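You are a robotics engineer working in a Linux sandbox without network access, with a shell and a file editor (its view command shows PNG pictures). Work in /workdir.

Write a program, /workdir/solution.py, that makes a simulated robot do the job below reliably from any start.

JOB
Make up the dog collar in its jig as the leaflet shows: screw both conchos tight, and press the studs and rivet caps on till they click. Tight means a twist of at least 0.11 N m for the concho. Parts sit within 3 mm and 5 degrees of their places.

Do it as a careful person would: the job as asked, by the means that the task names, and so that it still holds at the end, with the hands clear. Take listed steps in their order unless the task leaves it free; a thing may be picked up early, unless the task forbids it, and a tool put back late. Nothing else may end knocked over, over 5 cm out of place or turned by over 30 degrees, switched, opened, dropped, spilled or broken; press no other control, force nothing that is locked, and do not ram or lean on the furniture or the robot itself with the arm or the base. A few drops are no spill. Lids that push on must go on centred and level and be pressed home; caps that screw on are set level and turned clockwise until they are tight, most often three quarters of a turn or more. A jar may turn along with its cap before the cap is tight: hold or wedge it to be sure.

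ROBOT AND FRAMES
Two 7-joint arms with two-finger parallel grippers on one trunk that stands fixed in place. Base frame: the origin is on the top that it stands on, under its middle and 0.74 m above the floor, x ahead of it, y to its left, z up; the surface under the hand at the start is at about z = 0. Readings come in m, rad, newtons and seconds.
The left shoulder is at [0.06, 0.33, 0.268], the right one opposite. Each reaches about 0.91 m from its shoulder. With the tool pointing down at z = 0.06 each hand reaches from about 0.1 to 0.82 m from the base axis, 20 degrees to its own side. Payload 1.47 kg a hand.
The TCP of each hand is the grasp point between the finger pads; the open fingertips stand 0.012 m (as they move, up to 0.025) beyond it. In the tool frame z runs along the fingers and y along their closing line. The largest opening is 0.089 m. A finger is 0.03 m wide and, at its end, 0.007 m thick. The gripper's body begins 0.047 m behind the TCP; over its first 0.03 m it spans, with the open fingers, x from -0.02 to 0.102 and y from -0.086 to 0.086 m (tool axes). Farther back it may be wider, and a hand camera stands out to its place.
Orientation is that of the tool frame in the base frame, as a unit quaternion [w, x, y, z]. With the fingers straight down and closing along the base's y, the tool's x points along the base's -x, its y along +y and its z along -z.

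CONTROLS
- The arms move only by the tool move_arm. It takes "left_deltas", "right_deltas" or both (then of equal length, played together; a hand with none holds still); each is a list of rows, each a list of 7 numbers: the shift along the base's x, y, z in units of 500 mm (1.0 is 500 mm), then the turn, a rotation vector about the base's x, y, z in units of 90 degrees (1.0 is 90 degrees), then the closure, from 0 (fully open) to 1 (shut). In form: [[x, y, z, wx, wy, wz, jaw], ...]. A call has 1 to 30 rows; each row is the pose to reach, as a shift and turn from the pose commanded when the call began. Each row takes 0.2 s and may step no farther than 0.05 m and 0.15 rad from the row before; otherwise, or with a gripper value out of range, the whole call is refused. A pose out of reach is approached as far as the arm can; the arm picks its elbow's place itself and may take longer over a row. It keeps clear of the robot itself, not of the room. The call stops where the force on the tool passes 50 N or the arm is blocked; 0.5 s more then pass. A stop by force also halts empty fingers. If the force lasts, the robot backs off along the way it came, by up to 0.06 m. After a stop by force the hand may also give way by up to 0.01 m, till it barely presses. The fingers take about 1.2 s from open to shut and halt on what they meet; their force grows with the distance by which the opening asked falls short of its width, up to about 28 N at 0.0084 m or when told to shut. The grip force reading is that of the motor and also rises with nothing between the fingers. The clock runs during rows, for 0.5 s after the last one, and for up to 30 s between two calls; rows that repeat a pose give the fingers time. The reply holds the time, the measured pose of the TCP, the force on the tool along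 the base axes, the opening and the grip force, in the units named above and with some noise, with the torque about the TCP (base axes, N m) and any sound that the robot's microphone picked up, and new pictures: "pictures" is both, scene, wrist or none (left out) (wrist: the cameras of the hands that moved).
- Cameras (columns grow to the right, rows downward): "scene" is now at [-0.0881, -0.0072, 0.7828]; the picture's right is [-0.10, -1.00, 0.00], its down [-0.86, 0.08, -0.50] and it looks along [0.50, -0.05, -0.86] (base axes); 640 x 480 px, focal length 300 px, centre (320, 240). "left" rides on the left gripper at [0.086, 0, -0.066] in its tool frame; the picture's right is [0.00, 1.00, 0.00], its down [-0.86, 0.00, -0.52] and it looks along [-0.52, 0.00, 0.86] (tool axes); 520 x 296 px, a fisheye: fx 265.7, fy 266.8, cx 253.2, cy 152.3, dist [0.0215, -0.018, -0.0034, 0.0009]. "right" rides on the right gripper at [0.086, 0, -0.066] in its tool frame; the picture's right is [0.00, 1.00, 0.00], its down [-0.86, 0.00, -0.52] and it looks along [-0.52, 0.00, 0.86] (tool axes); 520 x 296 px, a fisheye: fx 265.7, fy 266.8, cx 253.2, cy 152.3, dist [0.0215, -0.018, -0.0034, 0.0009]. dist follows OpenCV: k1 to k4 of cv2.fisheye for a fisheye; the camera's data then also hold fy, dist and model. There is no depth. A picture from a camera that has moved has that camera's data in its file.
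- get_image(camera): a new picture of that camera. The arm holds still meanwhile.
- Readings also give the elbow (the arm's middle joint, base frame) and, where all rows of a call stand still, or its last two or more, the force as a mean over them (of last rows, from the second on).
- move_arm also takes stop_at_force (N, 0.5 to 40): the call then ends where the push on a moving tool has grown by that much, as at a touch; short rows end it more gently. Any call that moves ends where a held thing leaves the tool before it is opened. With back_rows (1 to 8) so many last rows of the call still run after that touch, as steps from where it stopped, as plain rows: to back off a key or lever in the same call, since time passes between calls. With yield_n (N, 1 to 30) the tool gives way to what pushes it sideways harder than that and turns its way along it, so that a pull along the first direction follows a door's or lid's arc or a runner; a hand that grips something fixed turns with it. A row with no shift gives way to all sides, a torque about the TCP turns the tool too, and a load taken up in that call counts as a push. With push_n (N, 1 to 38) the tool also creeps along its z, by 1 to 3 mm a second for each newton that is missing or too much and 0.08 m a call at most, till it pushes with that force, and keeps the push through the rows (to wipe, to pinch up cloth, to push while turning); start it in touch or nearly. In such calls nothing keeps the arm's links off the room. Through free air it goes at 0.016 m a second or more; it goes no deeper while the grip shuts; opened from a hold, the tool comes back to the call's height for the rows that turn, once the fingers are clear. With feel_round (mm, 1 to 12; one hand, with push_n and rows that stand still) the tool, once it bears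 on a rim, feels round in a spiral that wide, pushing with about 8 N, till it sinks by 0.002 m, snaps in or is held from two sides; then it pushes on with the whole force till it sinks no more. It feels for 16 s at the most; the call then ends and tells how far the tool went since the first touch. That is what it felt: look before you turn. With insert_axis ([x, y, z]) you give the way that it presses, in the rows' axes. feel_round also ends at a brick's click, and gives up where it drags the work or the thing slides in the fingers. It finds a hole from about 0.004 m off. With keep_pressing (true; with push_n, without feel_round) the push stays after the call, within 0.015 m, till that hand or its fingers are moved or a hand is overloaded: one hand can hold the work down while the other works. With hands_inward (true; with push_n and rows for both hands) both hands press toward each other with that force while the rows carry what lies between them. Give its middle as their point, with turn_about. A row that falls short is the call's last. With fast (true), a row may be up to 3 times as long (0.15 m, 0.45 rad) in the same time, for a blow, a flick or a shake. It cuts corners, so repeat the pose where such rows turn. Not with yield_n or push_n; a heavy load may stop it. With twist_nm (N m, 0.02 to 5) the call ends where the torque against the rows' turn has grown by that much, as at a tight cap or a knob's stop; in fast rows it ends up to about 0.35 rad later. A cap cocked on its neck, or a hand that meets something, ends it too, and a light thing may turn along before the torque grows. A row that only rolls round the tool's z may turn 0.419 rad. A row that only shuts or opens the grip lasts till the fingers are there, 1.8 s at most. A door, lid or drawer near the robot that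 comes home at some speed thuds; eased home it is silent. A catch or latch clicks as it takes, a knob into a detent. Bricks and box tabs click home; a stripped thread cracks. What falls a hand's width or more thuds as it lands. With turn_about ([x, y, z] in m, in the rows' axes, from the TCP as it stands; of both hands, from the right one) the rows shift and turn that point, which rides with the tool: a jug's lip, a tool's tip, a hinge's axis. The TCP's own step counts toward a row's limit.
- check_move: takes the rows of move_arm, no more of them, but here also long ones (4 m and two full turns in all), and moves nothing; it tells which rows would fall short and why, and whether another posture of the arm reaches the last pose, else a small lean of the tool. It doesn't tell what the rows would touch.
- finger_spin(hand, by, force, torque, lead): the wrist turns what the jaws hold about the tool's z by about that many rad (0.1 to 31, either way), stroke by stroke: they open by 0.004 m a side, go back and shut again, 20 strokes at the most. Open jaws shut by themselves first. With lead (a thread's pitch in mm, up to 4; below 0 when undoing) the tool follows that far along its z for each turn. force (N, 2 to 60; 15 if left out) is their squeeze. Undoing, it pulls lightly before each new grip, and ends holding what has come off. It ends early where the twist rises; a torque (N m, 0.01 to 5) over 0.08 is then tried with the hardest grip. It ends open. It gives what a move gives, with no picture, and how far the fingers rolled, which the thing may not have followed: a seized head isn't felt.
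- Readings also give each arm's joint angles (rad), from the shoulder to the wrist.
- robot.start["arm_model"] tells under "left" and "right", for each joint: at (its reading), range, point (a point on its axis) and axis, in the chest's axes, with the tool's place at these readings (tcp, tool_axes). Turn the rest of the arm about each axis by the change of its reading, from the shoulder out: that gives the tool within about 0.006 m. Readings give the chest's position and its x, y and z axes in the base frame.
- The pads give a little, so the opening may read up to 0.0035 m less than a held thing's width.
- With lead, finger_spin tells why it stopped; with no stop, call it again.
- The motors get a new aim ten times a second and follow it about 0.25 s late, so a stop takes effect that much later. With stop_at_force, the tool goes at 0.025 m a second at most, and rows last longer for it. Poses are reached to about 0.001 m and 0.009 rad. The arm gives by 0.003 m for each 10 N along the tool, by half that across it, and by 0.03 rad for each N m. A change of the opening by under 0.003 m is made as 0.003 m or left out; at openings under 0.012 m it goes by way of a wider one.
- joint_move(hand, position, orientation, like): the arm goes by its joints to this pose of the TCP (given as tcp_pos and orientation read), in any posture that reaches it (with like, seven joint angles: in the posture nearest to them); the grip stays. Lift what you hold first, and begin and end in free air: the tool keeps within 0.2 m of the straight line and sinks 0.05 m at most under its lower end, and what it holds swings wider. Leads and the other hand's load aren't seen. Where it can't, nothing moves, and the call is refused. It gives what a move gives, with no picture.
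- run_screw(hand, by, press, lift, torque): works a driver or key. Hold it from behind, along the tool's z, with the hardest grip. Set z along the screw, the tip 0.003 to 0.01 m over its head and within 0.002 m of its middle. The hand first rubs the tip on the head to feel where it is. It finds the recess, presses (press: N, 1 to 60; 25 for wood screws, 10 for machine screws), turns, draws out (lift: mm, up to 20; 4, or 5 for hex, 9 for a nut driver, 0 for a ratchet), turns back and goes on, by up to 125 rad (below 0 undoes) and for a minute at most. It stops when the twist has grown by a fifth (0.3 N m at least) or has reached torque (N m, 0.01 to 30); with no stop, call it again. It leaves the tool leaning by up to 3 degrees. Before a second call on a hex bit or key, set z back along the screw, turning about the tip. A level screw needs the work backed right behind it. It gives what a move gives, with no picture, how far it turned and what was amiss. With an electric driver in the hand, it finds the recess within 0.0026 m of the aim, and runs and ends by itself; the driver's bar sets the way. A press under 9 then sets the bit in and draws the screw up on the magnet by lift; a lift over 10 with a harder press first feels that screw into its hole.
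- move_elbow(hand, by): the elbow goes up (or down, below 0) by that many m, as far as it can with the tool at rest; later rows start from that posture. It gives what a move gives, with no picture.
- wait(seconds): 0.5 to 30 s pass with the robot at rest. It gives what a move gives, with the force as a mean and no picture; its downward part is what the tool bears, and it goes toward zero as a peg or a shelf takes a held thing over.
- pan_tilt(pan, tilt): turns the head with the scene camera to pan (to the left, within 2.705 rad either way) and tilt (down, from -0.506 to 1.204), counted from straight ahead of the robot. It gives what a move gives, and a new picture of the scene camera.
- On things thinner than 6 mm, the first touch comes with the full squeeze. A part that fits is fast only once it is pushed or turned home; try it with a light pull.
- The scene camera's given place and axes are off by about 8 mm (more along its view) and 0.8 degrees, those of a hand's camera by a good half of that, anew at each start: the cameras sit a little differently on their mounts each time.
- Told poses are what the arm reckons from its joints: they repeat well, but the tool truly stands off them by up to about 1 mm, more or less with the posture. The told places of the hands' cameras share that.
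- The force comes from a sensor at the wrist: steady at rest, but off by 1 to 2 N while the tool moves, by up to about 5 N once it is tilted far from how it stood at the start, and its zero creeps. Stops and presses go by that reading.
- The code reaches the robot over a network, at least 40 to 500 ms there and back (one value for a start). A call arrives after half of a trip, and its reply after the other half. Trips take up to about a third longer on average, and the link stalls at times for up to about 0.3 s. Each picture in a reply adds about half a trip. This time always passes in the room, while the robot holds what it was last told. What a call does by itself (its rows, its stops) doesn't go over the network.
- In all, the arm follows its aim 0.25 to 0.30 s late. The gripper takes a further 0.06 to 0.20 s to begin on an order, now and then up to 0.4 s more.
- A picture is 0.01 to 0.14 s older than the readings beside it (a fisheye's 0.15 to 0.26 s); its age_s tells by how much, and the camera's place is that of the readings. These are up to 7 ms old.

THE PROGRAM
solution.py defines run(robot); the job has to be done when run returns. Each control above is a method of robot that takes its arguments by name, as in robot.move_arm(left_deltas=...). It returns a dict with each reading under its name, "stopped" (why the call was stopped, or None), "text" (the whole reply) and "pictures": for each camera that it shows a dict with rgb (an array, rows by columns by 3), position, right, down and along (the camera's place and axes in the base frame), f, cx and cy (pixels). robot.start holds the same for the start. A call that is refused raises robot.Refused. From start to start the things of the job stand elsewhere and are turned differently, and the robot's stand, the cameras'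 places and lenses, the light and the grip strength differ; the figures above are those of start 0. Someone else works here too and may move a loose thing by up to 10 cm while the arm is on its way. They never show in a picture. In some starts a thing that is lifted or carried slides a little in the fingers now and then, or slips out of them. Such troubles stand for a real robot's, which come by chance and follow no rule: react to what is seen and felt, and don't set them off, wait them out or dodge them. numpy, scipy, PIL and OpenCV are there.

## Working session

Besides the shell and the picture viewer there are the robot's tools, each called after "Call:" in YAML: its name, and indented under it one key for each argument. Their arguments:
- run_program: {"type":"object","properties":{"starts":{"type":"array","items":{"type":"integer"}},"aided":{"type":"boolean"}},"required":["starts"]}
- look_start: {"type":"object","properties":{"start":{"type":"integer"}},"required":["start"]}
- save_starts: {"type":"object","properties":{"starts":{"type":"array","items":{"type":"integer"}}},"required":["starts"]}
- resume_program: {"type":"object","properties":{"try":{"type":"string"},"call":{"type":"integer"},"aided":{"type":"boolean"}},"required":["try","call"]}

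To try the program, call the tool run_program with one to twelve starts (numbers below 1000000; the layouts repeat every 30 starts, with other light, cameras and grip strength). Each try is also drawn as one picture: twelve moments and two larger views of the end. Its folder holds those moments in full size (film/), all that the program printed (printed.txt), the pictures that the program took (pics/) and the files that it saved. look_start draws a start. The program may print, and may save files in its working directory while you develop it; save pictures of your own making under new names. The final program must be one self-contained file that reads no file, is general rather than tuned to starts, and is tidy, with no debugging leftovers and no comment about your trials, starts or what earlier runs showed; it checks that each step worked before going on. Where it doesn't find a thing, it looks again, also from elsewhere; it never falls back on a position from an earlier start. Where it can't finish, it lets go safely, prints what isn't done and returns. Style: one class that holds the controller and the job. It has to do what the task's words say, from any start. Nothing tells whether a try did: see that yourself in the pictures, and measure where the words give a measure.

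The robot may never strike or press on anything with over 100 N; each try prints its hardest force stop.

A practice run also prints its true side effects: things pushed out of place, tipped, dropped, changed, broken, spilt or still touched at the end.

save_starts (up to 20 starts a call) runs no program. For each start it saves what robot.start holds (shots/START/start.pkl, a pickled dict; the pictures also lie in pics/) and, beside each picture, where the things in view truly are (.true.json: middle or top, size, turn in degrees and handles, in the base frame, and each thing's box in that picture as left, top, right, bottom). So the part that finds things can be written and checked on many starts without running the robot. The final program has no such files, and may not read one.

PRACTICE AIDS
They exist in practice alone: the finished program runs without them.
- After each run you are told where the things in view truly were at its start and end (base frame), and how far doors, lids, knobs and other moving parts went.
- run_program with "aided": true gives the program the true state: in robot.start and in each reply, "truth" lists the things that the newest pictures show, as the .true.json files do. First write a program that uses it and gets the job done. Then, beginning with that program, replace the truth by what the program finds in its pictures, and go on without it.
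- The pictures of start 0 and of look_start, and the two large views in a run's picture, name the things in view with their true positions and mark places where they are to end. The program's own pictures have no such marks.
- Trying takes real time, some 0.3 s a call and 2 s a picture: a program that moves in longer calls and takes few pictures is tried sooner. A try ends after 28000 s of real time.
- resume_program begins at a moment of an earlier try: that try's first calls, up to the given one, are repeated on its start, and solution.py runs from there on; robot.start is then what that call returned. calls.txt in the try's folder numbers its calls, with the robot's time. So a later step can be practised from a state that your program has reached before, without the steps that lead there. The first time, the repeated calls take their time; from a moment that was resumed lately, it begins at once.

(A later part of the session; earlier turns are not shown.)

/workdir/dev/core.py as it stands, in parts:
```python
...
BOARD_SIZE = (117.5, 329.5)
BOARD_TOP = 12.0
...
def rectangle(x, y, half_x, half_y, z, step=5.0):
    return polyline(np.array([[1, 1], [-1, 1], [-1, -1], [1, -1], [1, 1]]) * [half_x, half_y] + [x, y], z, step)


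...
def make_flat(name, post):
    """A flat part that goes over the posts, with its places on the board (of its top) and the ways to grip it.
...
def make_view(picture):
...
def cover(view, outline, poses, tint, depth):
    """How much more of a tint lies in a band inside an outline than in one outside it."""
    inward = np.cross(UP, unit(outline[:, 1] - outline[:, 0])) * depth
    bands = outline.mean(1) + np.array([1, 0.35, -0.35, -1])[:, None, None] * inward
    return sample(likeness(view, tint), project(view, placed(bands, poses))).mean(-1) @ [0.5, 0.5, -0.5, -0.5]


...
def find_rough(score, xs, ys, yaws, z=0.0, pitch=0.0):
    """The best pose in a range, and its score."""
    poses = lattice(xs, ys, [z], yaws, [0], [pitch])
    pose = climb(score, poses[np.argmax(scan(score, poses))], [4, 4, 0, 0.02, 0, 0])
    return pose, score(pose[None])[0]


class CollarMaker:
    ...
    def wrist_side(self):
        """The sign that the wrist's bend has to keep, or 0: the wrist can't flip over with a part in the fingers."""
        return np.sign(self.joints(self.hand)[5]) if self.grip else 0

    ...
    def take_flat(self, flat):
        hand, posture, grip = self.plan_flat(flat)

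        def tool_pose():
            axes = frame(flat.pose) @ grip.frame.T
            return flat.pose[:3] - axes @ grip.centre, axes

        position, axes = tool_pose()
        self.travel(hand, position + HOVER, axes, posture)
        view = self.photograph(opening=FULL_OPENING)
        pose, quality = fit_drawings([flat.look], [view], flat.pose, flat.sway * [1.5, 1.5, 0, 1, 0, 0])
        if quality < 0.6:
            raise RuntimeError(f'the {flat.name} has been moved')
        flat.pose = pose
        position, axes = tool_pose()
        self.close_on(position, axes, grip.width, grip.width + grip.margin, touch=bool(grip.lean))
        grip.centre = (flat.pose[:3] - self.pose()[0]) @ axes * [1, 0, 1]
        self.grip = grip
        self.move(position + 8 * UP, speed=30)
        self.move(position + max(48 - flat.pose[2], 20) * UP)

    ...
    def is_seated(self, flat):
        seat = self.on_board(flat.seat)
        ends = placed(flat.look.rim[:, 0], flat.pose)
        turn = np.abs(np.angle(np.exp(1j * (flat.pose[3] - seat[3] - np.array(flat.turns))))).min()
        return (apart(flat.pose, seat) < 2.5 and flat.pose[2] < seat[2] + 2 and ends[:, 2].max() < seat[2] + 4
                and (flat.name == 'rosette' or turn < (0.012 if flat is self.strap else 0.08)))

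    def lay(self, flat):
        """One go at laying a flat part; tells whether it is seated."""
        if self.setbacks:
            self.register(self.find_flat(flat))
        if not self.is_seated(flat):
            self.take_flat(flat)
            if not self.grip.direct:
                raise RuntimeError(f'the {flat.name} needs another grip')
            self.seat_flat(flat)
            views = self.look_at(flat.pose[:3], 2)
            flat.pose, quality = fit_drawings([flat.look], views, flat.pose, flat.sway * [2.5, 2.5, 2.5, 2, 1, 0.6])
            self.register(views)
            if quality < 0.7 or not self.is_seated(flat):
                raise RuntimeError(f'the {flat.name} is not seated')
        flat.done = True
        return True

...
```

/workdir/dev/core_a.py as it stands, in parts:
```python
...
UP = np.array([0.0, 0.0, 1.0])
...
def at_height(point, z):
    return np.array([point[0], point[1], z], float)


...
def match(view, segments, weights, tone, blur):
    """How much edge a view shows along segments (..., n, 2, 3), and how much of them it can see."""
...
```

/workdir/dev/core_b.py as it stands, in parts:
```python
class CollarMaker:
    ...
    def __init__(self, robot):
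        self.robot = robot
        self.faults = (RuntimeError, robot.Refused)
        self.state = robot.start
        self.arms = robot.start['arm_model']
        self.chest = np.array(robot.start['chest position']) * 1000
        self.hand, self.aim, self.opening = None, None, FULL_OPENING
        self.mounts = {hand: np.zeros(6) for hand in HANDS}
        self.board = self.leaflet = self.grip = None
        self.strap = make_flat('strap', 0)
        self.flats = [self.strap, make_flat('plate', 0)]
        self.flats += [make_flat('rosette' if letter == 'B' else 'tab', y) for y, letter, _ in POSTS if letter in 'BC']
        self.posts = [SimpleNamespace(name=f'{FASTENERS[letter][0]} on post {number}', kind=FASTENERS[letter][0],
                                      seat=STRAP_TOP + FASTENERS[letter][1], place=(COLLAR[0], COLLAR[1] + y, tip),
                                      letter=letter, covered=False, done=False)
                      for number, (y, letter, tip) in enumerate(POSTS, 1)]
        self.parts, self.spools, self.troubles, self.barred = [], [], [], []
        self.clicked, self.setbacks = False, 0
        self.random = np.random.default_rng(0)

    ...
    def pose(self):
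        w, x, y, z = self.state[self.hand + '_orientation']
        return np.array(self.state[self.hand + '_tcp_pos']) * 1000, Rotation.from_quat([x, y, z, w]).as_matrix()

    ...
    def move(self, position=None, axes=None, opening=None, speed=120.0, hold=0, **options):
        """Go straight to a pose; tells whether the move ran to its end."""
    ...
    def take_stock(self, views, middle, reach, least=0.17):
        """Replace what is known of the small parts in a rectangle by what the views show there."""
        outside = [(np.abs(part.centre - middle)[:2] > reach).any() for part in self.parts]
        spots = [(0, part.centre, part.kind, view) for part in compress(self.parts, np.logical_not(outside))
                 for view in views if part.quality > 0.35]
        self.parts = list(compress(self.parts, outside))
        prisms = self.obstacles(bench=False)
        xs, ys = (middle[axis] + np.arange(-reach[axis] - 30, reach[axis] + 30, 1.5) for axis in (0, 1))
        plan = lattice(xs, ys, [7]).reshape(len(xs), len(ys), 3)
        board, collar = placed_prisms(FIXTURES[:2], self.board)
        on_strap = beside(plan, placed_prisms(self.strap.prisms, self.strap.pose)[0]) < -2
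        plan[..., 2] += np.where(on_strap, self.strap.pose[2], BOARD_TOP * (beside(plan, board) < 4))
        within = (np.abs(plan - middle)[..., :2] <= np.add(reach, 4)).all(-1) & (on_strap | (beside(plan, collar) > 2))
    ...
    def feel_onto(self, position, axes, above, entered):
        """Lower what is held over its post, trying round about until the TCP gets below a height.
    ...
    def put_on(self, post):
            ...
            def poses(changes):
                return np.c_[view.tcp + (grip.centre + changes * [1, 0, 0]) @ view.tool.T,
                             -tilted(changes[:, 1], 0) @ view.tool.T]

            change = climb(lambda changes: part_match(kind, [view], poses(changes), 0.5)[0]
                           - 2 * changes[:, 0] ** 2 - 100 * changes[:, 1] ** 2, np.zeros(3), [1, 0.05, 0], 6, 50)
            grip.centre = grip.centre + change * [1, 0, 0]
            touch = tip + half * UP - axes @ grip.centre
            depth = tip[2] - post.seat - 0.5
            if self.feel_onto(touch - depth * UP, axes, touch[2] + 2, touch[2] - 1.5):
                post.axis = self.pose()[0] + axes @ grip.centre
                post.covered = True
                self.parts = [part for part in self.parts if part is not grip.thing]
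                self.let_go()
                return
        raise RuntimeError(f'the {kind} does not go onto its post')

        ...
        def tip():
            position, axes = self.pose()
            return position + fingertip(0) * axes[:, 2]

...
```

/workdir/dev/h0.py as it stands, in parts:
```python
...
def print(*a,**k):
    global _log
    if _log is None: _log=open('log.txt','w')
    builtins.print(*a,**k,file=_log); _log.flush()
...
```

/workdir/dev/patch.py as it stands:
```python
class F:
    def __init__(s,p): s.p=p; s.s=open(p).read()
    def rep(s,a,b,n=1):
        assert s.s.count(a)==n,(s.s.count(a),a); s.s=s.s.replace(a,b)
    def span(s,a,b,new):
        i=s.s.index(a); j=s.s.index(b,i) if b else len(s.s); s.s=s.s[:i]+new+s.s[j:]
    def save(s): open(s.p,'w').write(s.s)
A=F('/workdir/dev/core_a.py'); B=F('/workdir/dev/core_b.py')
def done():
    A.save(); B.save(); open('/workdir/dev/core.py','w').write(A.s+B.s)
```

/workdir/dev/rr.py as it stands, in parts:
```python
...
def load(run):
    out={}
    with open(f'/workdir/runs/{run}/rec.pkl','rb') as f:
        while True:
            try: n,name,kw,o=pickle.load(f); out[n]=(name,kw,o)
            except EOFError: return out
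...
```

```bash
cd /workdir; cat > dev/p_tmp.py <<'E'
from patch import *
B.rep("""            depth = tip[2] - post.seat - 0.5
            if self.feel_onto(touch - depth * UP, axes, touch[2] + 2, touch[2] - 1.5):
""","""            home = touch - (tip[2] - post.seat - 0.5) * UP
            if self.feel_onto(home, axes, touch[2] + 2, touch[2] - 1.5):
                if self.pose()[0][2] > home[2] + 1.8 and not self.clicked:
                    self.move(at_height(self.aim[0], home[2]), speed=4, stop_at_force=8)
""")
done()
E
dev/py p_tmp.py; cat > dev/t_q.py <<'E'
import re,glob,os,numpy as np
out={}
for d in sorted(glob.glob('/workdir/runs/0[123]*')):
    run=os.path.basename(d)
    if run<'019' or not os.path.exists(d+'/log.txt') or run[:3] in('022','023','024','025','026','027','028','029','031'): continue
    for blk in open(d+'/log.txt').read().split('== '):
        head=blk.split('\n')[0]; what=' '.join(head.split()[3:5]); L=blk.split('\n')
        phase='take'
        for i,l in enumerate(L):
            if l.startswith(' holds'): phase='held'
            if l.startswith(' let go'): phase='after'
            g=re.match(r'    (fit [a-z ]+\d|mount|fallen) q ([\d.-]+)',l)
            if g:
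                reg=i+1<len(L) and L[i+1].startswith(' register')
                out.setdefault(('register',g[1]) if reg else (what.replace('fasten','f'),phase,g[1]),[]).append((float(g[2]),run[10:]))
for k,v in sorted(out.items()): v.sort(); print(k,len(v),'low',v[:4],'median',v[len(v)//2][0])
E
dev/py t_q.py
```

```text
('lay plate', 'after', 'fit yellow 2') 45 low [(0.69, '23'), (0.72, '93'), (0.73, '02'), (0.74, '04')] median 0.85
('lay plate', 'held', 'fit yellow 1') 23 low [(0.24, '20'), (0.25, '19'), (0.28, '00'), (0.29, '01')] median 0.37
('lay plate', 'take', 'fallen') 1 low [(0.82, '23')] median 0.82
('lay plate', 'take', 'fit yellow 1') 67 low [(0.28, '8'), (0.29, '1'), (0.3, '6'), (0.31, '02')] median 0.82
('lay rosette', 'after', 'fit red 2') 90 low [(0.87, '30'), (0.91, '52'), (0.94, '43'), (0.95, '24')] median 1.02
('lay rosette', 'held', 'fit red 1') 46 low [(0.67, '26'), (0.76, '21'), (0.77, '06'), (0.8, '00')] median 0.98
('lay rosette', 'take', 'fit red 1') 134 low [(0.5, '6'), (0.64, '7'), (0.66, '02'), (0.68, '8')] median 1.23
('lay strap', 'after', 'fit bright 2') 45 low [(1.17, '02'), (1.18, '8'), (1.2, '8'), (1.23, '35')] median 1.32
('lay strap', 'held', 'fit bright 1') 23 low [(1.29, '04'), (1.31, '89'), (1.33, '23'), (1.37, '20')] median 1.44
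('lay strap', 'take', 'fallen') 9 low [(1.39, '05'), (1.41, '05'), (1.43, '05'), (1.43, '05')] median 1.44
('lay strap', 'take', 'fit bright 1') 69 low [(1.16, '8'), (1.27, '02'), (1.28, '02'), (1.29, '35')] median 1.47
('lay tab', 'after', 'fit dark 2') 43 low [(1.18, '22'), (1.2, '1'), (1.21, '8'), (1.22, '04')] median 1.34
('lay tab', 'held', 'fit dark 1') 23 low [(0.64, '04'), (0.83, '02'), (0.92, '13'), (0.93, '02')] median 1.05
('lay tab', 'take', 'fit dark 1') 65 low [(0.63, '89'), (0.68, '26'), (0.7, '39'), (0.72, '06')] median 1.01
('lay tab', 'take', 'fit dark 2') 8 low [(0.53, '23'), (0.65, '23'), (0.72, '23'), (0.73, '23')] median 0.8
('register', 'fit bright 1') 620 low [(0.83, '1'), (0.88, '06'), (0.88, '21'), (0.89, '13')] median 1.24
('register', 'fit bright 2') 178 low [(0.94, '52'), (0.96, '13'), (1.0, '01'), (1.02, '1')] median 1.2
('register', 'fit bright 5') 1 low [(1.27, '23')] median 1.27
('register', 'fit bright red 1') 45 low [(0.62, '8'), (0.65, '05'), (0.67, '21'), (0.67, '29')] median 0.89
('register', 'fit bright red 2') 45 low [(0.88, '07'), (0.88, '23'), (0.88, '26'), (0.89, '0')] median 0.92
('register', 'fit bright red 5') 9 low [(0.76, '05'), (0.89, '05'), (0.9, '05'), (0.92, '05')] median 0.92
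('survey', 'take', 'fit bright 7') 35 low [(0.8, '02'), (1.03, '06'), (1.05, '26'), (1.09, '87')] median 1.21
('survey', 'take', 'mount') 110 low [(1.09, '02'), (1.11, '02'), (1.11, '47'), (1.11, '47')] median 1.25
```

```bash
cd /workdir; cat > dev/t_q2.py <<'E'
import re,glob,os,numpy as np
out={}; tk={}
for d in sorted(glob.glob('/workdir/runs/0[123]*')):
    run=os.path.basename(d)
    if run<'019' or not os.path.exists(d+'/log.txt'): continue
    L=open(d+'/log.txt').read().split('\n')
    for i,l in enumerate(L):
        g=re.match(r' found \d+ (\w+) .*?(err \[([^\]]*)\])?$',l)
        if g and L[i-1].startswith('    fallen'):
            e=np.hypot(*np.array(g[3].split(),float)[:2]) if g[3] else -1
            out.setdefault(g[1],[]).append((float(L[i-1].split()[2]),round(e)))
            if L[i-2].startswith('    fallen'): out[g[1]].append((float(L[i-2].split()[2]),'x'))
        g=re.match(r'== \d+ \S+ \S+ lay (\w+)',l)
        if g and L[i+1].startswith('    fit'): tk.setdefault(g[1],[]).append(float(L[i+1].split(' q ')[1].split()[0]))
for k,v in out.items(): print(k,[f'{a}/{b}' for a,b in sorted(v,key=lambda x:x[0])][:45])
for k,v in tk.items(): print('take',k,len(v),sorted(v)[:12])
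E
dev/py t_q2.py | tr -d "'"
```

```text
strap [0.67/x, 0.71/23, 0.82/38, 0.96/37, 0.96/38, 1.2/1, 1.23/1, 1.24/1, 1.26/0, 1.26/1, 1.26/1, 1.28/0, 1.28/1, 1.29/1, 1.3/1, 1.3/1, 1.3/1, 1.3/1, 1.31/1, 1.31/1, 1.32/1, 1.33/0, 1.35/0, 1.35/1, 1.35/0, 1.36/0, 1.36/0, 1.37/0, 1.38/1, 1.38/0, 1.38/1, 1.39/1, 1.39/0, 1.4/0, 1.41/0, 1.43/0, 1.43/1, 1.43/1, 1.44/0, 1.45/1, 1.45/0, 1.46/1, 1.5/1, 1.5/1, 1.53/0]
plate [0.47/x, 0.51/x, 0.63/x, 0.81/1, 0.82/1, 0.82/-1, 0.83/0, 0.85/1, 0.87/0, 0.87/0, 0.87/0, 0.87/0, 0.87/1, 0.88/0, 0.88/0, 0.88/1, 0.89/1, 0.89/0, 0.89/1, 0.89/0, 0.89/0, 0.9/0, 0.9/1, 0.9/1, 0.9/1, 0.9/0, 0.9/0, 0.91/0, 0.91/0, 0.91/0, 0.91/1, 0.91/0, 0.91/1, 0.92/1, 0.92/1, 0.92/1, 0.92/1, 0.92/0, 0.93/1, 0.93/1, 0.93/0, 0.93/1, 0.93/1, 0.93/0, 0.94/0]
rosette [1.04/1, 1.1/0, 1.11/0, 1.12/1, 1.14/1, 1.14/0, 1.15/1, 1.15/1, 1.15/1, 1.15/1, 1.15/0, 1.16/0, 1.16/0, 1.16/1, 1.16/1, 1.17/1, 1.17/1, 1.18/1, 1.18/1, 1.18/1, 1.19/0, 1.19/0, 1.2/1, 1.2/1, 1.2/0, 1.21/1, 1.21/0, 1.23/1, 1.24/1, 1.24/0, 1.26/0, 1.29/0, 1.31/1, 1.31/0]
tab [0.46/x, 0.52/x, 0.7/41, 0.85/131, 0.89/4, 0.91/0, 1.03/0, 1.06/0, 1.16/4, 1.22/4, 1.23/1, 1.25/0, 1.26/1, 1.29/0, 1.31/5, 1.32/6, 1.35/5, 1.38/5, 1.38/0]
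take strap 57 [1.28, 1.29, 1.29, 1.29, 1.3, 1.3, 1.36, 1.37, 1.37, 1.37, 1.38, 1.38]
take plate 57 [0.66, 0.72, 0.73, 0.75, 0.76, 0.76, 0.77, 0.77, 0.78, 0.78, 0.79, 0.8]
take rosette 98 [1.19, 1.19, 1.19, 1.2, 1.2, 1.2, 1.21, 1.21, 1.21, 1.21, 1.21, 1.22]
take tab 52 [0.63, 0.65, 0.68, 0.7, 0.72, 0.72, 0.73, 0.74, 0.74, 0.76, 0.76, 0.77]
```

```bash
cd /workdir; cat > dev/p_tmp.py <<'E'
from patch import *
B.rep("""        if quality < 0.6:
            raise RuntimeError(f'the {flat.name} has been moved')""","""        if quality < (0.45 if self.setbacks else 0.6):
            raise RuntimeError(f'the {flat.name} has been moved')""")
B.rep("if quality < 0.7 or not self.is_seated(flat):","if quality < 0.6 or not self.is_seated(flat):")
B.rep("the wrist can't flip over with a part in the fingers.","it doesn't flip over with a part in the fingers.")
done()
E
dev/py p_tmp.py; cat runs/0[23]*/printed.txt | sort | uniq -c | sort -rn | head -30; cat > dev/t_plain.py <<'E'
from core import *
import glob,json,os
out=[]; strap=make_flat('strap',0)
for d in sorted(glob.glob('/workdir/runs/03[024]_*')+glob.glob('/workdir/runs/021_*')):
    f=[f for f in sorted(glob.glob(d+'/pics/*scene.png')) if not os.path.basename(f).startswith('000')]
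    if not f: continue
    p=json.load(open(f[0][:-3]+'json')); p['rgb']=cv2.imread(f[0])[...,::-1]; view=make_view(p)
    rim, s = rectangle(0, 0, *BOARD_SIZE, BOARD_TOP, 25), strap.look.rim[::3] + strap.rack
    b,pl=find_rough(lambda poses: cover(view, rim, poses, 'board', 16) + cover(view, s, poses, 'strap', 14)- cover(view, s, poses, 'board', 14), np.arange(160, 520, 8), np.arange(-280, 280, 8), np.arange(-0.3, 0.31, 0.04))
    out.append((round(float(pl),2),d[-3:]))
print(sorted(out))
E
dev/py t_plain.py
```

```text
     91 Setback: the fingers did not close on the part as planned.
     77 Setback: DEV DROP.
     67 Setback: no hand can get there.
     65 Setback: no clear route for the right arm.
     43 The collar is made up.
     18 Setback: no clear route for the left arm.
     15 Setback: the part slipped out of the fingers.
     13 Setback: the stud is not where it was expected.
     13 Setback: the concho is not where it was expected.
      7 Setback: the cap is not where it was expected.
      7 Setback: no concho is to be seen.
      6 DEV ABORT
      4 Setback: the fingers met something on their way down.
      4 Not done: strap, plate, tab, rosette, rosette, stud on post 1, stud on post 2, concho on post 3, stud on post 4, cap on post 5, cap on post 6, stud on post 7, concho on post 8, stud on post 9, stud on post 10.
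      3 Not done: stud on post 1, stud on post 2, concho on post 3, stud on post 4, cap on post 5, cap on post 6, stud on post 7, concho on post 8, stud on post 9, stud on post 10.
      2 Not done: stud on post 10.
      1 core.py", line 587, in <lambda>
      1 ValueError: zero-size array to reduction operation minimum which has no identity
      1 Setback: the tab is not to be seen.
      1 Setback: the stud on post 7 is not fast.
      1 Setback: the stud on post 4 is not fast.
      1 Setback: the stud on post 10 is not fast.
      1 Setback: the stud on post 1 is not fast.
      1 Setback: the strap needs another grip.
      1 Setback: the right arm was stopped on its way.
      1 Setback: the post is not to be felt.
      1 Setback: the plate is not seated.
      1 Setback: the plate has been moved.
      1 Setback: the concho has been moved.
      1 Not done: tab, rosette, stud on post 1, stud on post 2, concho on post 3, stud on post 4, cap on post 5, cap on post 6, stud on post 7, concho on post 8, stud on post 9, stud on post 10.
[(1.27, '218'), (1.29, '217'), (1.3, '222'), (1.35, '130'), (1.35, '133'), (1.39, '121'), (1.39, '189'), (1.39, '202'), (1.4, '147'), (1.41, '225'), (1.45, '215'), (1.46, '204'), (1.46, '229'), (1.47, '123'), (1.47, '135'), (1.47, '205'), (1.48, '214'), (1.5, '193'), (1.51, '221'), (1.52, '127'), (1.52, '219'), (1.52, '224'), (1.53, '206'), (1.54, '124'), (1.54, '126'), (1.54, '223'), (1.56, '187'), (1.56, '210'), (1.56, '227'), (1.57, '212'), (1.58, '228'), (1.59, '134'), (1.59, '220'), (1.62, '152'), (1.62, '213'), (1.63, '139'), (1.63, '183'), (1.63, '216'), (1.64, '200'), (1.64, '201'), (1.64, '211'), (1.64, '226'), (1.64, '243')]
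```

```bash
cd /workdir; cat > dev/p_tmp.py <<'E'
from patch import *
B.rep("for view in views if part.quality > 0.35]","for view in views if part.quality > 0.3]")
B.rep("self.faults = (RuntimeError, robot.Refused)","self.faults = (RuntimeError, ValueError, robot.Refused)")
done()
E
dev/py p_tmp.py; cat dev/cfg.json; cat solution.py; timeout 500 dev/py dry.py 0 16 3 2>&1 | tail -8
```

```text
{"bad":14,"time":3000}
import sys; sys.path.insert(0,'/workdir/dev')
from wrap import run
== 16 The collar is made up.
  calls 515 pics 118 sim 882s cpu 62s rstr33/-0/2.5 rpla73/-0/2.5 rros36/0/2.5 rros36/0/2.5 rtab22/14/2.5 rst90>22 rst90>22 rst90>22 rst90>17 rst90>22 rst154>96 rst90>22 []
== 3 The collar is made up.
  calls 568 pics 122 sim 970s cpu 70s rstr33/0/2.5 rpla73/0/2.5 rros36/-0/2.5 lros36/-0/2.5 rco0>0[375. -79.] rtab22/14/2.5 rst90>22 rst90>90 rst90>22 lst90>25 lst90>22 lst90>22 rst90>31 []
```

Call:
run_program:
  starts: [256,230,231,232,233,234,235,236,237,238,239]

```text
start 256: the program ran to its end; ended at 1651 s after 618 calls; force stops 0; side effects: none; picture: runs/036_start256/film.png
truly, at the start (base frame, m): tan face strap middle [0.413, -0.005, 0.024], turned -90.0 degrees; brass collar plate middle [0.338, 0.07, 0.022], turned -90.0 degrees; red rosette middle [0.338, -0.105, 0.023], turned -90.0 degrees; red rosette middle [0.338, -0.165, 0.023], turned -90.0 degrees; lead ring tab middle [0.411, 0.257, 0.036], turned -90.0 degrees; rivet cap middle [0.458, -0.126, 0.006], turned -22.0 degrees; rivet cap middle [0.473, -0.199, 0.006], turned 58.0 degrees; concho middle [0.346, -0.003, 0.019], turned 82.0 degrees; concho middle [0.376, -0.33, 0.019], turned 150.0 degrees; cone stud middle [0.314, 0.32, 0.019], turned 87.0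 degrees; cone stud middle [0.501, 0.15, 0.007], turned 7.0 degrees; cone stud middle [0.334, -0.052, 0.019], turned 60.0 degrees; cone stud middle [0.373, -0.288, 0.019], turned 21.0 degrees; cone stud middle [0.457, -0.315, 0.009], turned 3.0 degrees; cone stud middle [0.411, -0.288, 0.019], turned 8.0 degrees; collar leaflet middle [0.624, -0.054, 0.133], turned -94.0 degrees
truly, at the end (base frame, m): tan face strap middle [0.258, 0.008, 0.018], turned -90.0 degrees; brass collar plate middle [0.259, 0.007, 0.021], turned -90.0 degrees; red rosette middle [0.259, 0.103, 0.021], turned -90.0 degrees; red rosette middle [0.259, -0.088, 0.021], turned -91.0 degrees; lead ring tab middle [0.259, 0.183, 0.034], turned -90.0 degrees; rivet cap middle [0.259, -0.017, 0.028], turned 49.0 degrees; concho middle [0.259, 0.103, 0.029], turned 83.0 degrees; concho middle [0.259, -0.089, 0.029], turned 163.0 degrees; cone stud middle [0.259, 0.173, 0.033], turned -167.0 degrees; cone stud middle [0.259, 0.065, 0.029], turned 179.0 degrees; cone stud middle [0.259, 0.141, 0.029], turned 99.0 degrees; cone stud middle [0.259, -0.051, 0.029], turned 157.0 degrees; cone stud middle [0.259, -0.159, 0.029], turned 108.0 degrees; cone stud middle [0.259, -0.127, 0.029], turned 162.0 degrees; folded orange t-shirt middle [0.163, 0.766, 0.029], turned -89.0 degrees; folded orange t-shirt middle [0.18, 0.771, 0.009], turned -91.0 degrees
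The collar is made up.

start 230: the program ran to its end; ended at 1785 s after 653 calls; force stops 0; side effects: none; picture: runs/036_start230/film.png
truly, at the start (base frame, m): tan face strap middle [0.363, -0.055, 0.024], turned -90.0 degrees; brass collar plate middle [0.288, 0.02, 0.022], turned -90.0 degrees; red rosette middle [0.288, -0.155, 0.023], turned -90.0 degrees; red rosette middle [0.288, -0.215, 0.023], turned -90.0 degrees; lead ring tab middle [0.361, 0.207, 0.036], turned -90.0 degrees; rivet cap middle [0.266, 0.118, 0.018], turned -178.0 degrees; rivet cap middle [0.268, 0.174, 0.018], turned 129.0 degrees; concho middle [0.288, -0.101, 0.019], turned 90.0 degrees; concho middle [0.384, -0.314, 0.019], turned -18.0 degrees; cone stud middle [0.326, 0.272, 0.019], turned 171.0 degrees; cone stud middle [0.316, 0.082, 0.019], turned 138.0 degrees; cone stud middle [0.414, 0.011, 0.007], turned -65.0 degrees; cone stud middle [0.306, -0.262, 0.019], turned -63.0 degrees; cone stud middle [0.386, -0.366, 0.019], turned 21.0 degrees; cone stud middle [0.296, -0.36, 0.019], turned -81.0 degrees; collar leaflet middle [0.553, -0.134, 0.133], turned -85.0 degrees
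truly, at the end (base frame, m): tan face strap middle [0.209, -0.042, 0.018], turned -90.0 degrees; brass collar plate middle [0.209, -0.043, 0.021], turned -90.0 degrees; red rosette middle [0.209, 0.054, 0.021], turned -90.0 degrees; red rosette middle [0.209, -0.139, 0.021], turned -91.0 degrees; lead ring tab middle [0.209, 0.133, 0.034], turned -91.0 degrees; rivet cap middle [0.21, -0.019, 0.028], turned 85.0 degrees; rivet cap middle [0.21, -0.067, 0.028], turned 57.0 degrees; concho middle [0.21, 0.053, 0.029], turned 78.0 degrees; concho middle [0.21, -0.139, 0.029], turned -1.0 degrees; cone stud middle [0.21, 0.015, 0.029], turned 63.0 degrees; cone stud middle [0.21, -0.101, 0.029], turned 156.0 degrees; cone stud middle [0.21, -0.209, 0.029], turned 61.0 degrees; folded orange t-shirt middle [0.113, 0.716, 0.029], turned -89.0 degrees; folded orange t-shirt middle [0.13, 0.721, 0.009], turned -91.0 degrees; orange t-shirt middle [0.536, 0.753, 0.048], its own corners (two of the hem, then the upper outer ends) [[0.443, 0.745, 0.007], [0.547, 0.771, 0.006], [0.456, 0.627, 0.016], [0.468, 0.812, 0.005]], the middle of its top edge [0.646, 0.721, 0.008], 12% lying open; washing box middle [0.545, 0.73, 0.043], turned -90.0 degrees
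Setback: the concho has been moved.
Setback: the concho is not where it was expected.
The collar is made up.

start 231: the program ran to its end; ended at 1521 s after 668 calls; force stops 0; side effects: none; picture: runs/036_start231/film.png
truly, at the start (base frame, m): tan face strap middle [0.363, -0.105, 0.024], turned -90.0 degrees; brass collar plate middle [0.288, -0.03, 0.022], turned -90.0 degrees; red rosette middle [0.288, -0.205, 0.023], turned -90.0 degrees; red rosette middle [0.288, -0.265, 0.023], turned -90.0 degrees; lead ring tab middle [0.361, 0.157, 0.036], turned -90.0 degrees; rivet cap middle [0.307, 0.071, 0.018], turned 81.0 degrees; rivet cap middle [0.413, -0.176, 0.006], turned -94.0 degrees; concho middle [0.408, -0.257, 0.013], turned 90.0 degrees; concho middle [0.37, -0.404, 0.019], turned -34.0 degrees; cone stud middle [0.349, 0.245, 0.007], turned 133.0 degrees; cone stud middle [0.421, -0.116, 0.007], turned -48.0 degrees; cone stud middle [0.302, -0.088, 0.019], turned -102.0 degrees; cone stud middle [0.414, -0.411, 0.007], turned -46.0 degrees; cone stud middle [0.328, -0.381, 0.019], turned -68.0 degrees; cone stud middle [0.341, -0.338, 0.019], turned -99.0 degrees; cream sewing spool middle [0.32, -0.53, 0.022], turned -90.0 degrees
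truly, at the end (base frame, m): tan face strap middle [0.21, -0.093, 0.018], turned -90.0 degrees; brass collar plate middle [0.209, -0.093, 0.021], turned -90.0 degrees; red rosette middle [0.21, 0.002, 0.021], turned -91.0 degrees; red rosette middle [0.21, -0.189, 0.021], turned -90.0 degrees; lead ring tab middle [0.21, 0.083, 0.034], turned -90.0 degrees; rivet cap middle [0.21, -0.069, 0.028], turned 89.0 degrees; rivet cap middle [0.21, -0.117, 0.028], turned 2.0 degrees; concho middle [0.21, -0.189, 0.029], turned 62.0 degrees; concho middle [0.21, 0.003, 0.029], turned 11.0 degrees; cone stud middle [0.21, -0.259, 0.029], turned -51.0 degrees; cone stud middle [0.21, 0.041, 0.029], turned -154.0 degrees; cone stud middle [0.21, 0.073, 0.033], turned 127.0 degrees; cone stud middle [0.21, -0.227, 0.029], turned 102.0 degrees; cone stud middle [0.21, -0.151, 0.029], turned -62.0 degrees; cone stud middle [0.21, -0.035, 0.029], turned -21.0 degrees; folded orange t-shirt middle [0.114, 0.666, 0.029], turned -89.0 degrees
Setback: the stud is not where it was expected.
The collar is made up.

start 232: the program ran to its end; ended at 2136 s after 904 calls; force stops 0; side effects: none; picture: runs/036_start232/film.png
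truly, at the start (base frame, m): tan face strap middle [0.363, -0.105, 0.024], turned -90.0 degrees; brass collar plate middle [0.288, -0.03, 0.022], turned -90.0 degrees; red rosette middle [0.288, -0.205, 0.023], turned -90.0 degrees; red rosette middle [0.288, -0.265, 0.023], turned -90.0 degrees; lead ring tab middle [0.361, 0.157, 0.036], turned -90.0 degrees; rivet cap middle [0.322, 0.016, 0.018], turned -43.0 degrees; rivet cap middle [0.415, -0.079, 0.006], turned 7.0 degrees; concho middle [0.411, -0.233, 0.007], turned 37.0 degrees; concho middle [0.368, -0.452, 0.007], turned -168.0 degrees; cone stud middle [0.352, 0.208, 0.019], turned 51.0 degrees; cone stud middle [0.434, 0.115, 0.007], turned 69.0 degrees; cone stud middle [0.409, -0.008, 0.007], turned 139.0 degrees; cone stud middle [0.29, -0.41, 0.019], turned -13.0 degrees; cone stud middle [0.29, -0.494, 0.007], turned -116.0 degrees; cone stud middle [0.389, -0.37, 0.019], turned 17.0 degrees; collar leaflet middle [0.561, 0.005, 0.133], turned -96.0 degrees
truly, at the end (base frame, m): tan face strap middle [0.21, -0.092, 0.018], turned -90.0 degrees; brass collar plate middle [0.209, -0.094, 0.021], turned -90.0 degrees; red rosette middle [0.21, 0.003, 0.021], turned -90.0 degrees; red rosette middle [0.21, -0.19, 0.021], turned -91.0 degrees; lead ring tab middle [0.21, 0.082, 0.034], turned -89.0 degrees; rivet cap middle [0.21, -0.069, 0.028], turned 37.0 degrees; rivet cap middle [0.21, -0.117, 0.028], turned 102.0 degrees; concho middle [0.21, 0.003, 0.029], turned 122.0 degrees; concho middle [0.21, -0.189, 0.029], turned -138.0 degrees; cone stud middle [0.21, -0.035, 0.029], turned -70.0 degrees; cone stud middle [0.21, -0.227, 0.029], turned -7.0 degrees; cone stud middle [0.297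, -0.516, 0.007], turned -46.0 degrees; cone stud middle [0.21, -0.151, 0.029], turned 99.0 degrees; cream sewing spool middle [0.32, -0.53, 0.022], turned -90.0 degrees; red sewing spool middle [0.25, -0.53, 0.022], turned -90.0 degrees; blue sewing spool middle [0.18, -0.53, 0.022], turned -90.0 degrees
Setback: the concho has been moved.
Setback: the concho is not where it was expected.
Setback: no hand can get there.
Setback: no hand can get there.
Setback: the tab does not go over the posts.
Setback: the part slipped out of the fingers.
Setback: no hand can get there.
Setback: no hand can get there.
Setback: the stud is not where it was expected.
Setback: no hand can get there.
Setback: no hand can get there.
Setback: no hand can get there.
Setback: the stud is not where it was expected.
Setback: no hand can get there.
Setback: no hand can get there.
DEV ABORT

start 233: the program ran to its end; ended at 1721 s after 747 calls; force stops 0; side effects: none; picture: runs/036_start233/film.png
truly, at the start (base frame, m): tan face strap middle [0.363, -0.055, 0.024], turned -90.0 degrees; brass collar plate middle [0.288, 0.02, 0.022], turned -90.0 degrees; red rosette middle [0.288, -0.155, 0.023], turned -90.0 degrees; red rosette middle [0.288, -0.215, 0.023], turned -90.0 degrees; lead ring tab middle [0.361, 0.207, 0.036], turned -90.0 degrees; rivet cap middle [0.314, 0.095, 0.018], turned 117.0 degrees; rivet cap middle [0.442, -0.221, 0.006], turned -146.0 degrees; concho middle [0.425, -0.014, 0.007], turned -97.0 degrees; concho middle [0.309, -0.346, 0.019], turned -152.0 degrees; cone stud middle [0.268, 0.281, 0.007], turned 38.0 degrees; cone stud middle [0.315, 0.189, 0.019], turned 51.0 degrees; cone stud middle [0.325, -0.002, 0.019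], turned 55.0 degrees; cone stud middle [0.393, -0.35, 0.019], turned -133.0 degrees; cone stud middle [0.386, -0.385, 0.019], turned -135.0 degrees; cone stud middle [0.307, -0.392, 0.006], turned -72.0 degrees; collar leaflet middle [0.565, -0.013, 0.133], turned -89.0 degrees
truly, at the end (base frame, m): tan face strap middle [0.209, -0.043, 0.018], turned -90.0 degrees; brass collar plate middle [0.21, -0.043, 0.021], turned -89.0 degrees; red rosette middle [0.21, 0.053, 0.021], turned -90.0 degrees; red rosette middle [0.21, -0.138, 0.021], turned -89.0 degrees; lead ring tab middle [0.211, 0.133, 0.034], turned -91.0 degrees; rivet cap middle [0.21, -0.019, 0.028], turned 176.0 degrees; rivet cap middle [0.21, -0.067, 0.028], turned 177.0 degrees; concho middle [0.21, 0.053, 0.029], turned 148.0 degrees; concho middle [0.21, -0.139, 0.029], turned -35.0 degrees; cone stud middle [0.21, -0.101, 0.029], turned 55.0 degrees; cone stud middle [0.21, -0.177, 0.029], turned 163.0 degrees; cone stud middle [0.21, -0.209, 0.029], turned 74.0 degrees; folded orange t-shirt middle [0.114, 0.716, 0.029], turned -89.0 degrees; folded orange t-shirt middle [0.131, 0.721, 0.009], turned -91.0 degrees; orange t-shirt middle [0.537, 0.753, 0.048], its own corners (two of the hem, then the upper outer ends) [[0.443, 0.745, 0.007], [0.547, 0.771, 0.006], [0.456, 0.627, 0.016], [0.468, 0.812, 0.005]], the middle of its top edge [0.646, 0.721, 0.008], 12% lying open; washing box middle [0.545, 0.73, 0.043], turned -90.0 degrees
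Setback: the fingers did not close on the part as planned.
Setback: the cap is not where it was expected.
Setback: no hand can get there.
Setback: no hand can get there.
Setback: the fingers did not close on the part as planned.
Setback: the fingers met something on their way down.
The collar is made up.

start 234: the program ran to its end; ended at 1505 s after 641 calls; force stops 0; side effects: none; picture: runs/036_start234/film.png
truly, at the start (base frame, m): tan face strap middle [0.413, -0.005, 0.024], turned -90.0 degrees; brass collar plate middle [0.338, 0.07, 0.022], turned -90.0 degrees; red rosette middle [0.338, -0.105, 0.023], turned -90.0 degrees; red rosette middle [0.338, -0.165, 0.023], turned -90.0 degrees; lead ring tab middle [0.411, 0.257, 0.036], turned -90.0 degrees; rivet cap middle [0.484, -0.076, 0.006], turned -143.0 degrees; rivet cap middle [0.372, 0.011, 0.018], turned 152.0 degrees; concho middle [0.484, 0.051, 0.007], turned 172.0 degrees; concho middle [0.318, -0.27, 0.019], turned -66.0 degrees; cone stud middle [0.375, 0.3, 0.019], turned 39.0 degrees; cone stud middle [0.476, 0.132, 0.007], turned 116.0 degrees; cone stud middle [0.498, 0.177, 0.007], turned -21.0 degrees; cone stud middle [0.322, -0.332, 0.019], turned -145.0 degrees; cone stud middle [0.434, -0.306, 0.019], turned -44.0 degrees; cone stud middle [0.291, -0.324, 0.019], turned 9.0 degrees; collar board middle [0.33, -0.005, 0.013], turned -90.0 degrees
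truly, at the end (base frame, m): tan face strap middle [0.26, 0.007, 0.018], turned -90.0 degrees; brass collar plate middle [0.26, 0.007, 0.021], turned -90.0 degrees; red rosette middle [0.259, 0.102, 0.021], turned -91.0 degrees; red rosette middle [0.26, -0.089, 0.021], turned -89.0 degrees; lead ring tab middle [0.259, 0.182, 0.034], turned -90.0 degrees; rivet cap middle [0.26, -0.017, 0.028], turned 145.0 degrees; concho middle [0.26, 0.103, 0.029], turned 76.0 degrees; concho middle [0.26, -0.089, 0.029], turned -2.0 degrees; cone stud middle [0.26, -0.127, 0.029], turned -106.0 degrees; cone stud middle [0.26, -0.159, 0.029], turned 92.0 degrees; cone stud middle [0.26, -0.051, 0.029], turned -36.0 degrees; folded orange t-shirt middle [0.163, 0.766, 0.029], turned -89.0 degrees; folded orange t-shirt middle [0.18, 0.771, 0.009], turned -91.0 degrees
Setback: the concho is not where it was expected.
The collar is made up.

start 235: the program ran to its end; ended at 1406 s after 634 calls; force stops 0; side effects: none; picture: runs/036_start235/film.png
truly, at the start (base frame, m): tan face strap middle [0.363, -0.055, 0.024], turned -90.0 degrees; brass collar plate middle [0.288, 0.02, 0.022], turned -90.0 degrees; red rosette middle [0.288, -0.155, 0.023], turned -90.0 degrees; red rosette middle [0.288, -0.215, 0.023], turned -90.0 degrees; lead ring tab middle [0.361, 0.207, 0.036], turned -90.0 degrees; rivet cap middle [0.408, 0.028, 0.006], turned 63.0 degrees; rivet cap middle [0.424, 0.198, 0.006], turned 52.0 degrees; concho middle [0.421, -0.051, 0.007], turned 154.0 degrees; concho middle [0.363, -0.329, 0.019], turned 1.0 degrees; cone stud middle [0.286, 0.288, 0.007], turned -111.0 degrees; cone stud middle [0.419, 0.162, 0.007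], turned -159.0 degrees; cone stud middle [0.415, 0.067, 0.007], turned 31.0 degrees; cone stud middle [0.284, -0.301, 0.019], turned -111.0 degrees; cone stud middle [0.371, -0.276, 0.019], turned 43.0 degrees; cone stud middle [0.234, -0.382, 0.019], turned -156.0 degrees; collar leaflet middle [0.577, -0.132, 0.133], turned -88.0 degrees
truly, at the end (base frame, m): tan face strap middle [0.211, -0.043, 0.018], turned -90.0 degrees; brass collar plate middle [0.21, -0.044, 0.021], turned -89.0 degrees; red rosette middle [0.21, 0.053, 0.021], turned -89.0 degrees; red rosette middle [0.211, -0.139, 0.021], turned -90.0 degrees; lead ring tab middle [0.21, 0.132, 0.034], turned -90.0 degrees; rivet cap middle [0.21, -0.019, 0.028], turned 150.0 degrees; rivet cap middle [0.21, -0.067, 0.028], turned -23.0 degrees; concho middle [0.21, 0.053, 0.029], turned 63.0 degrees; concho middle [0.21, -0.139, 0.029], turned 113.0 degrees; cone stud middle [0.21, 0.015, 0.029], turned 27.0 degrees; cone stud middle [0.21, -0.101, 0.029], turned -16.0 degrees; cone stud middle [0.21, -0.177, 0.029], turned -172.0 degrees; cone stud middle [0.21, -0.209, 0.029], turned -49.0 degrees; folded orange t-shirt middle [0.113, 0.716, 0.029], turned -89.0 degrees; folded orange t-shirt middle [0.13, 0.721, 0.009], turned -91.0 degrees; orange t-shirt middle [0.536, 0.753, 0.048], its own corners (two of the hem, then the upper outer ends) [[0.443, 0.745, 0.007], [0.547, 0.771, 0.006], [0.456, 0.627, 0.016], [0.468, 0.812, 0.005]], the middle of its top edge [0.646, 0.721, 0.008], 12% lying open
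The collar is made up.

start 236: the program ran to its end; ended at 1622 s after 642 calls; force stops 0; side effects: none; picture: runs/036_start236/film.png
truly, at the start (base frame, m): tan face strap middle [0.363, -0.055, 0.024], turned -90.0 degrees; brass collar plate middle [0.288, 0.02, 0.022], turned -90.0 degrees; red rosette middle [0.288, -0.155, 0.023], turned -90.0 degrees; red rosette middle [0.288, -0.215, 0.023], turned -90.0 degrees; lead ring tab middle [0.361, 0.207, 0.036], turned -90.0 degrees; rivet cap middle [0.285, 0.158, 0.018], turned 38.0 degrees; rivet cap middle [0.309, -0.1, 0.018], turned 52.0 degrees; concho middle [0.419, -0.001, 0.007], turned -78.0 degrees; concho middle [0.293, -0.355, 0.019], turned -157.0 degrees; cone stud middle [0.349, 0.286, 0.007], turned 108.0 degrees; cone stud middle [0.323, 0.178, 0.019], turned -126.0 degrees; cone stud middle [0.439, 0.054, 0.007], turned -112.0 degrees; cone stud middle [0.365, -0.396, 0.007], turned -98.0 degrees; cone stud middle [0.243, -0.404, 0.007], turned 114.0 degrees; cone stud middle [0.305, -0.304, 0.019], turned -55.0 degrees; collar leaflet middle [0.559, 0.003, 0.133], turned -93.0 degrees
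truly, at the end (base frame, m): tan face strap middle [0.21, -0.043, 0.018], turned -90.0 degrees; brass collar plate middle [0.209, -0.044, 0.021], turned -90.0 degrees; red rosette middle [0.21, 0.052, 0.021], turned -90.0 degrees; red rosette middle [0.21, -0.139, 0.021], turned -90.0 degrees; lead ring tab middle [0.211, 0.132, 0.034], turned -90.0 degrees; rivet cap middle [0.21, -0.067, 0.028], turned 17.0 degrees; rivet cap middle [0.21, -0.019, 0.028], turned 70.0 degrees; concho middle [0.21, 0.053, 0.029], turned -174.0 degrees; concho middle [0.21, -0.139, 0.029], turned -32.0 degrees; cone stud middle [0.21, 0.091, 0.029], turned 95.0 degrees; cone stud middle [0.21, 0.015, 0.029], turned -152.0 degrees; cone stud middle [0.21, -0.209, 0.029], turned 152.0 degrees; cone stud middle [0.21, -0.101, 0.029], turned -153.0 degrees; folded orange t-shirt middle [0.114, 0.716, 0.029], turned -89.0 degrees; folded orange t-shirt middle [0.131, 0.721, 0.009], turned -91.0 degrees; orange t-shirt middle [0.537, 0.753, 0.048], its own corners (two of the hem, then the upper outer ends) [[0.443, 0.745, 0.007], [0.547, 0.771, 0.006], [0.456, 0.627, 0.016], [0.468, 0.812, 0.005]], the middle of its top edge [0.646, 0.721, 0.008], 12% lying open
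The collar is made up.

start 237: the program ran to its end; ended at 1640 s after 762 calls; force stops 0; side effects: none; picture: runs/036_start237/film.png
truly, at the start (base frame, m): tan face strap middle [0.413, -0.005, 0.024], turned -90.0 degrees; brass collar plate middle [0.338, 0.07, 0.022], turned -90.0 degrees; red rosette middle [0.338, -0.105, 0.023], turned -90.0 degrees; red rosette middle [0.338, -0.165, 0.023], turned -90.0 degrees; lead ring tab middle [0.411, 0.257, 0.036], turned -90.0 degrees; rivet cap middle [0.489, 0.054, 0.006], turned -1.0 degrees; rivet cap middle [0.481, 0.114, 0.006], turned -111.0 degrees; concho middle [0.489, -0.085, 0.007], turned -78.0 degrees; concho middle [0.268, -0.372, 0.007], turned -112.0 degrees; cone stud middle [0.315, 0.343, 0.007], turned 116.0 degrees; cone stud middle [0.459, 0.156, 0.007], turned -61.0 degrees; cone stud middle [0.502, 0.252, 0.007], turned -133.0 degrees; cone stud middle [0.377, -0.349, 0.009], turned -117.0 degrees; cone stud middle [0.418, -0.317, 0.019], turned 113.0 degrees; cone stud middle [0.343, -0.221, 0.019], turned 126.0 degrees; collar leaflet middle [0.604, -0.039, 0.133], turned -91.0 degrees
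truly, at the end (base frame, m): tan face strap middle [0.261, 0.007, 0.018], turned -90.0 degrees; brass collar plate middle [0.261, 0.007, 0.021], turned -90.0 degrees; red rosette middle [0.261, 0.103, 0.021], turned -90.0 degrees; red rosette middle [0.261, -0.089, 0.021], turned -92.0 degrees; lead ring tab middle [0.261, 0.182, 0.034], turned -91.0 degrees; rivet cap middle [0.26, 0.031, 0.028], turned -24.0 degrees; rivet cap middle [0.26, -0.017, 0.028], turned -90.0 degrees; concho middle [0.26, 0.103, 0.029], turned -28.0 degrees; concho middle [0.26, -0.089, 0.029], turned -125.0 degrees; cone stud middle [0.26, 0.065, 0.029], turned 6.0 degrees; cone stud middle [0.26, -0.051, 0.029], turned -39.0 degrees; cone stud middle [0.26, -0.159, 0.029], turned -170.0 degrees; cone stud middle [0.26, -0.127, 0.029], turned 10.0 degrees; folded orange t-shirt middle [0.163, 0.766, 0.029], turned -89.0 degrees; folded orange t-shirt middle [0.18, 0.771, 0.009], turned -91.0 degrees
Setback: the part slipped out of the fingers.
Setback: the part slipped out of the fingers.
The collar is made up.

start 238: the program ran to its end; ended at 1779 s after 735 calls; force stops 0; side effects: none; picture: runs/036_start238/film.png
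truly, at the start (base frame, m): tan face strap middle [0.413, -0.105, 0.024], turned -90.0 degrees; brass collar plate middle [0.338, -0.03, 0.022], turned -90.0 degrees; red rosette middle [0.338, -0.205, 0.023], turned -90.0 degrees; red rosette middle [0.338, -0.265, 0.023], turned -90.0 degrees; lead ring tab middle [0.411, 0.157, 0.036], turned -90.0 degrees; rivet cap middle [0.464, -0.042, 0.006], turned -95.0 degrees; rivet cap middle [0.472, -0.26, 0.006], turned -164.0 degrees; concho middle [0.493, -0.212, 0.007], turned 177.0 degrees; concho middle [0.404, -0.471, 0.007], turned 157.0 degrees; cone stud middle [0.315, 0.245, 0.007], turned 48.0 degrees; cone stud middle [0.466, 0.087, 0.007], turned -178.0 degrees; cone stud middle [0.336, 0.133, 0.019], turned -13.0 degrees; cone stud middle [0.411, -0.36, 0.019], turned 103.0 degrees; cone stud middle [0.34, -0.392, 0.019], turned -90.0 degrees; cone stud middle [0.298, -0.453, 0.007], turned 94.0 degrees; collar leaflet middle [0.612, -0.111, 0.133], turned -88.0 degrees
truly, at the end (base frame, m): tan face strap middle [0.259, -0.092, 0.018], turned -90.0 degrees; brass collar plate middle [0.258, -0.092, 0.021], turned -90.0 degrees; red rosette middle [0.26, 0.003, 0.021], turned -96.0 degrees; red rosette middle [0.259, -0.189, 0.021], turned -90.0 degrees; lead ring tab middle [0.259, 0.083, 0.034], turned -90.0 degrees; rivet cap middle [0.259, -0.069, 0.028], turned -175.0 degrees; rivet cap middle [0.259, -0.117, 0.028], turned -173.0 degrees; concho middle [0.259, 0.003, 0.029], turned -140.0 degrees; concho middle [0.259, -0.189, 0.029], turned 149.0 degrees; cone stud middle [0.259, -0.035, 0.029], turned 65.0 degrees; cone stud middle [0.259, -0.151, 0.029], turned -16.0 degrees; cone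 stud middle [0.259, -0.259, 0.029], turned -13.0 degrees; folded orange t-shirt middle [0.164, 0.666, 0.029], turned -89.0 degrees; folded orange t-shirt middle [0.181, 0.671, 0.009], turned -91.0 degrees
Setback: the fingers met something on their way down.
Setback: the fingers met something on their way down.
The collar is made up.

start 239: the program ran to its end; ended at 1926 s after 812 calls; force stops 0; side effects: none; picture: runs/036_start239/film.png
truly, at the start (base frame, m): tan face strap middle [0.413, -0.005, 0.024], turned -90.0 degrees; brass collar plate middle [0.338, 0.07, 0.022], turned -90.0 degrees; red rosette middle [0.338, -0.105, 0.023], turned -90.0 degrees; red rosette middle [0.338, -0.165, 0.023], turned -90.0 degrees; lead ring tab middle [0.411, 0.257, 0.036], turned -90.0 degrees; rivet cap middle [0.371, 0.236, 0.018], turned 126.0 degrees; rivet cap middle [0.481, 0.128, 0.006], turned 111.0 degrees; concho middle [0.461, -0.094, 0.012], turned -7.0 degrees; concho middle [0.375, -0.369, 0.007], turned 124.0 degrees; cone stud middle [0.331, 0.323, 0.019], turned 142.0 degrees; cone stud middle [0.352, 0.191, 0.019], turned -77.0 degrees; cone stud middle [0.504, -0.044, 0.007], turned -37.0 degrees; cone stud middle [0.336, -0.351, 0.006], turned -76.0 degrees; cone stud middle [0.423, -0.348, 0.006], turned 108.0 degrees; cone stud middle [0.391, -0.346, 0.007], turned -164.0 degrees; collar board middle [0.33, -0.005, 0.013], turned -90.0 degrees
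truly, at the end (base frame, m): tan face strap middle [0.26, 0.007, 0.018], turned -90.0 degrees; brass collar plate middle [0.26, 0.007, 0.021], turned -90.0 degrees; red rosette middle [0.26, 0.103, 0.021], turned -90.0 degrees; red rosette middle [0.26, -0.09, 0.021], turned -90.0 degrees; lead ring tab middle [0.411, 0.257, 0.036], turned -90.0 degrees; rivet cap middle [0.26, 0.031, 0.028], turned 30.0 degrees; rivet cap middle [0.26, -0.017, 0.028], turned 72.0 degrees; concho middle [0.26, 0.103, 0.029], turned 55.0 degrees; concho middle [0.26, -0.089, 0.029], turned 180.0 degrees; cone stud middle [0.26, 0.065, 0.029], turned 159.0 degrees; cone stud middle [0.26, 0.141, 0.029], turned 101.0 degrees; cone stud middle [0.26, -0.051, 0.029], turned -23.0 degrees; cone stud middle [0.26, -0.127, 0.029], turned 132.0 degrees; cone stud middle [0.26, -0.159, 0.029], turned -169.0 degrees; collar strap middle [0.26, -0.002, 0.02], turned -90.0 degrees; collar board middle [0.33, -0.005, 0.013], turned -90.0 degrees
Setback: the tab has been moved.
Setback: the fingers did not close on the part as planned.
Setback: the fingers did not close on the part as planned.
Setback: the tab has been moved.
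Setback: the fingers did not close on the part as planned.
Setback: the tab has been moved.
Setback: no clear route for the right arm.
Setback: the fingers did not close on the part as planned.
Setback: the tab has been moved.
Setback: no hand can get there.
Setback: no hand can get there.
Setback: no hand can get there.
Setback: the fingers did not close on the part as planned.
Setback: no hand can get there.
Setback: no hand can get there.
DEV ABORT
```

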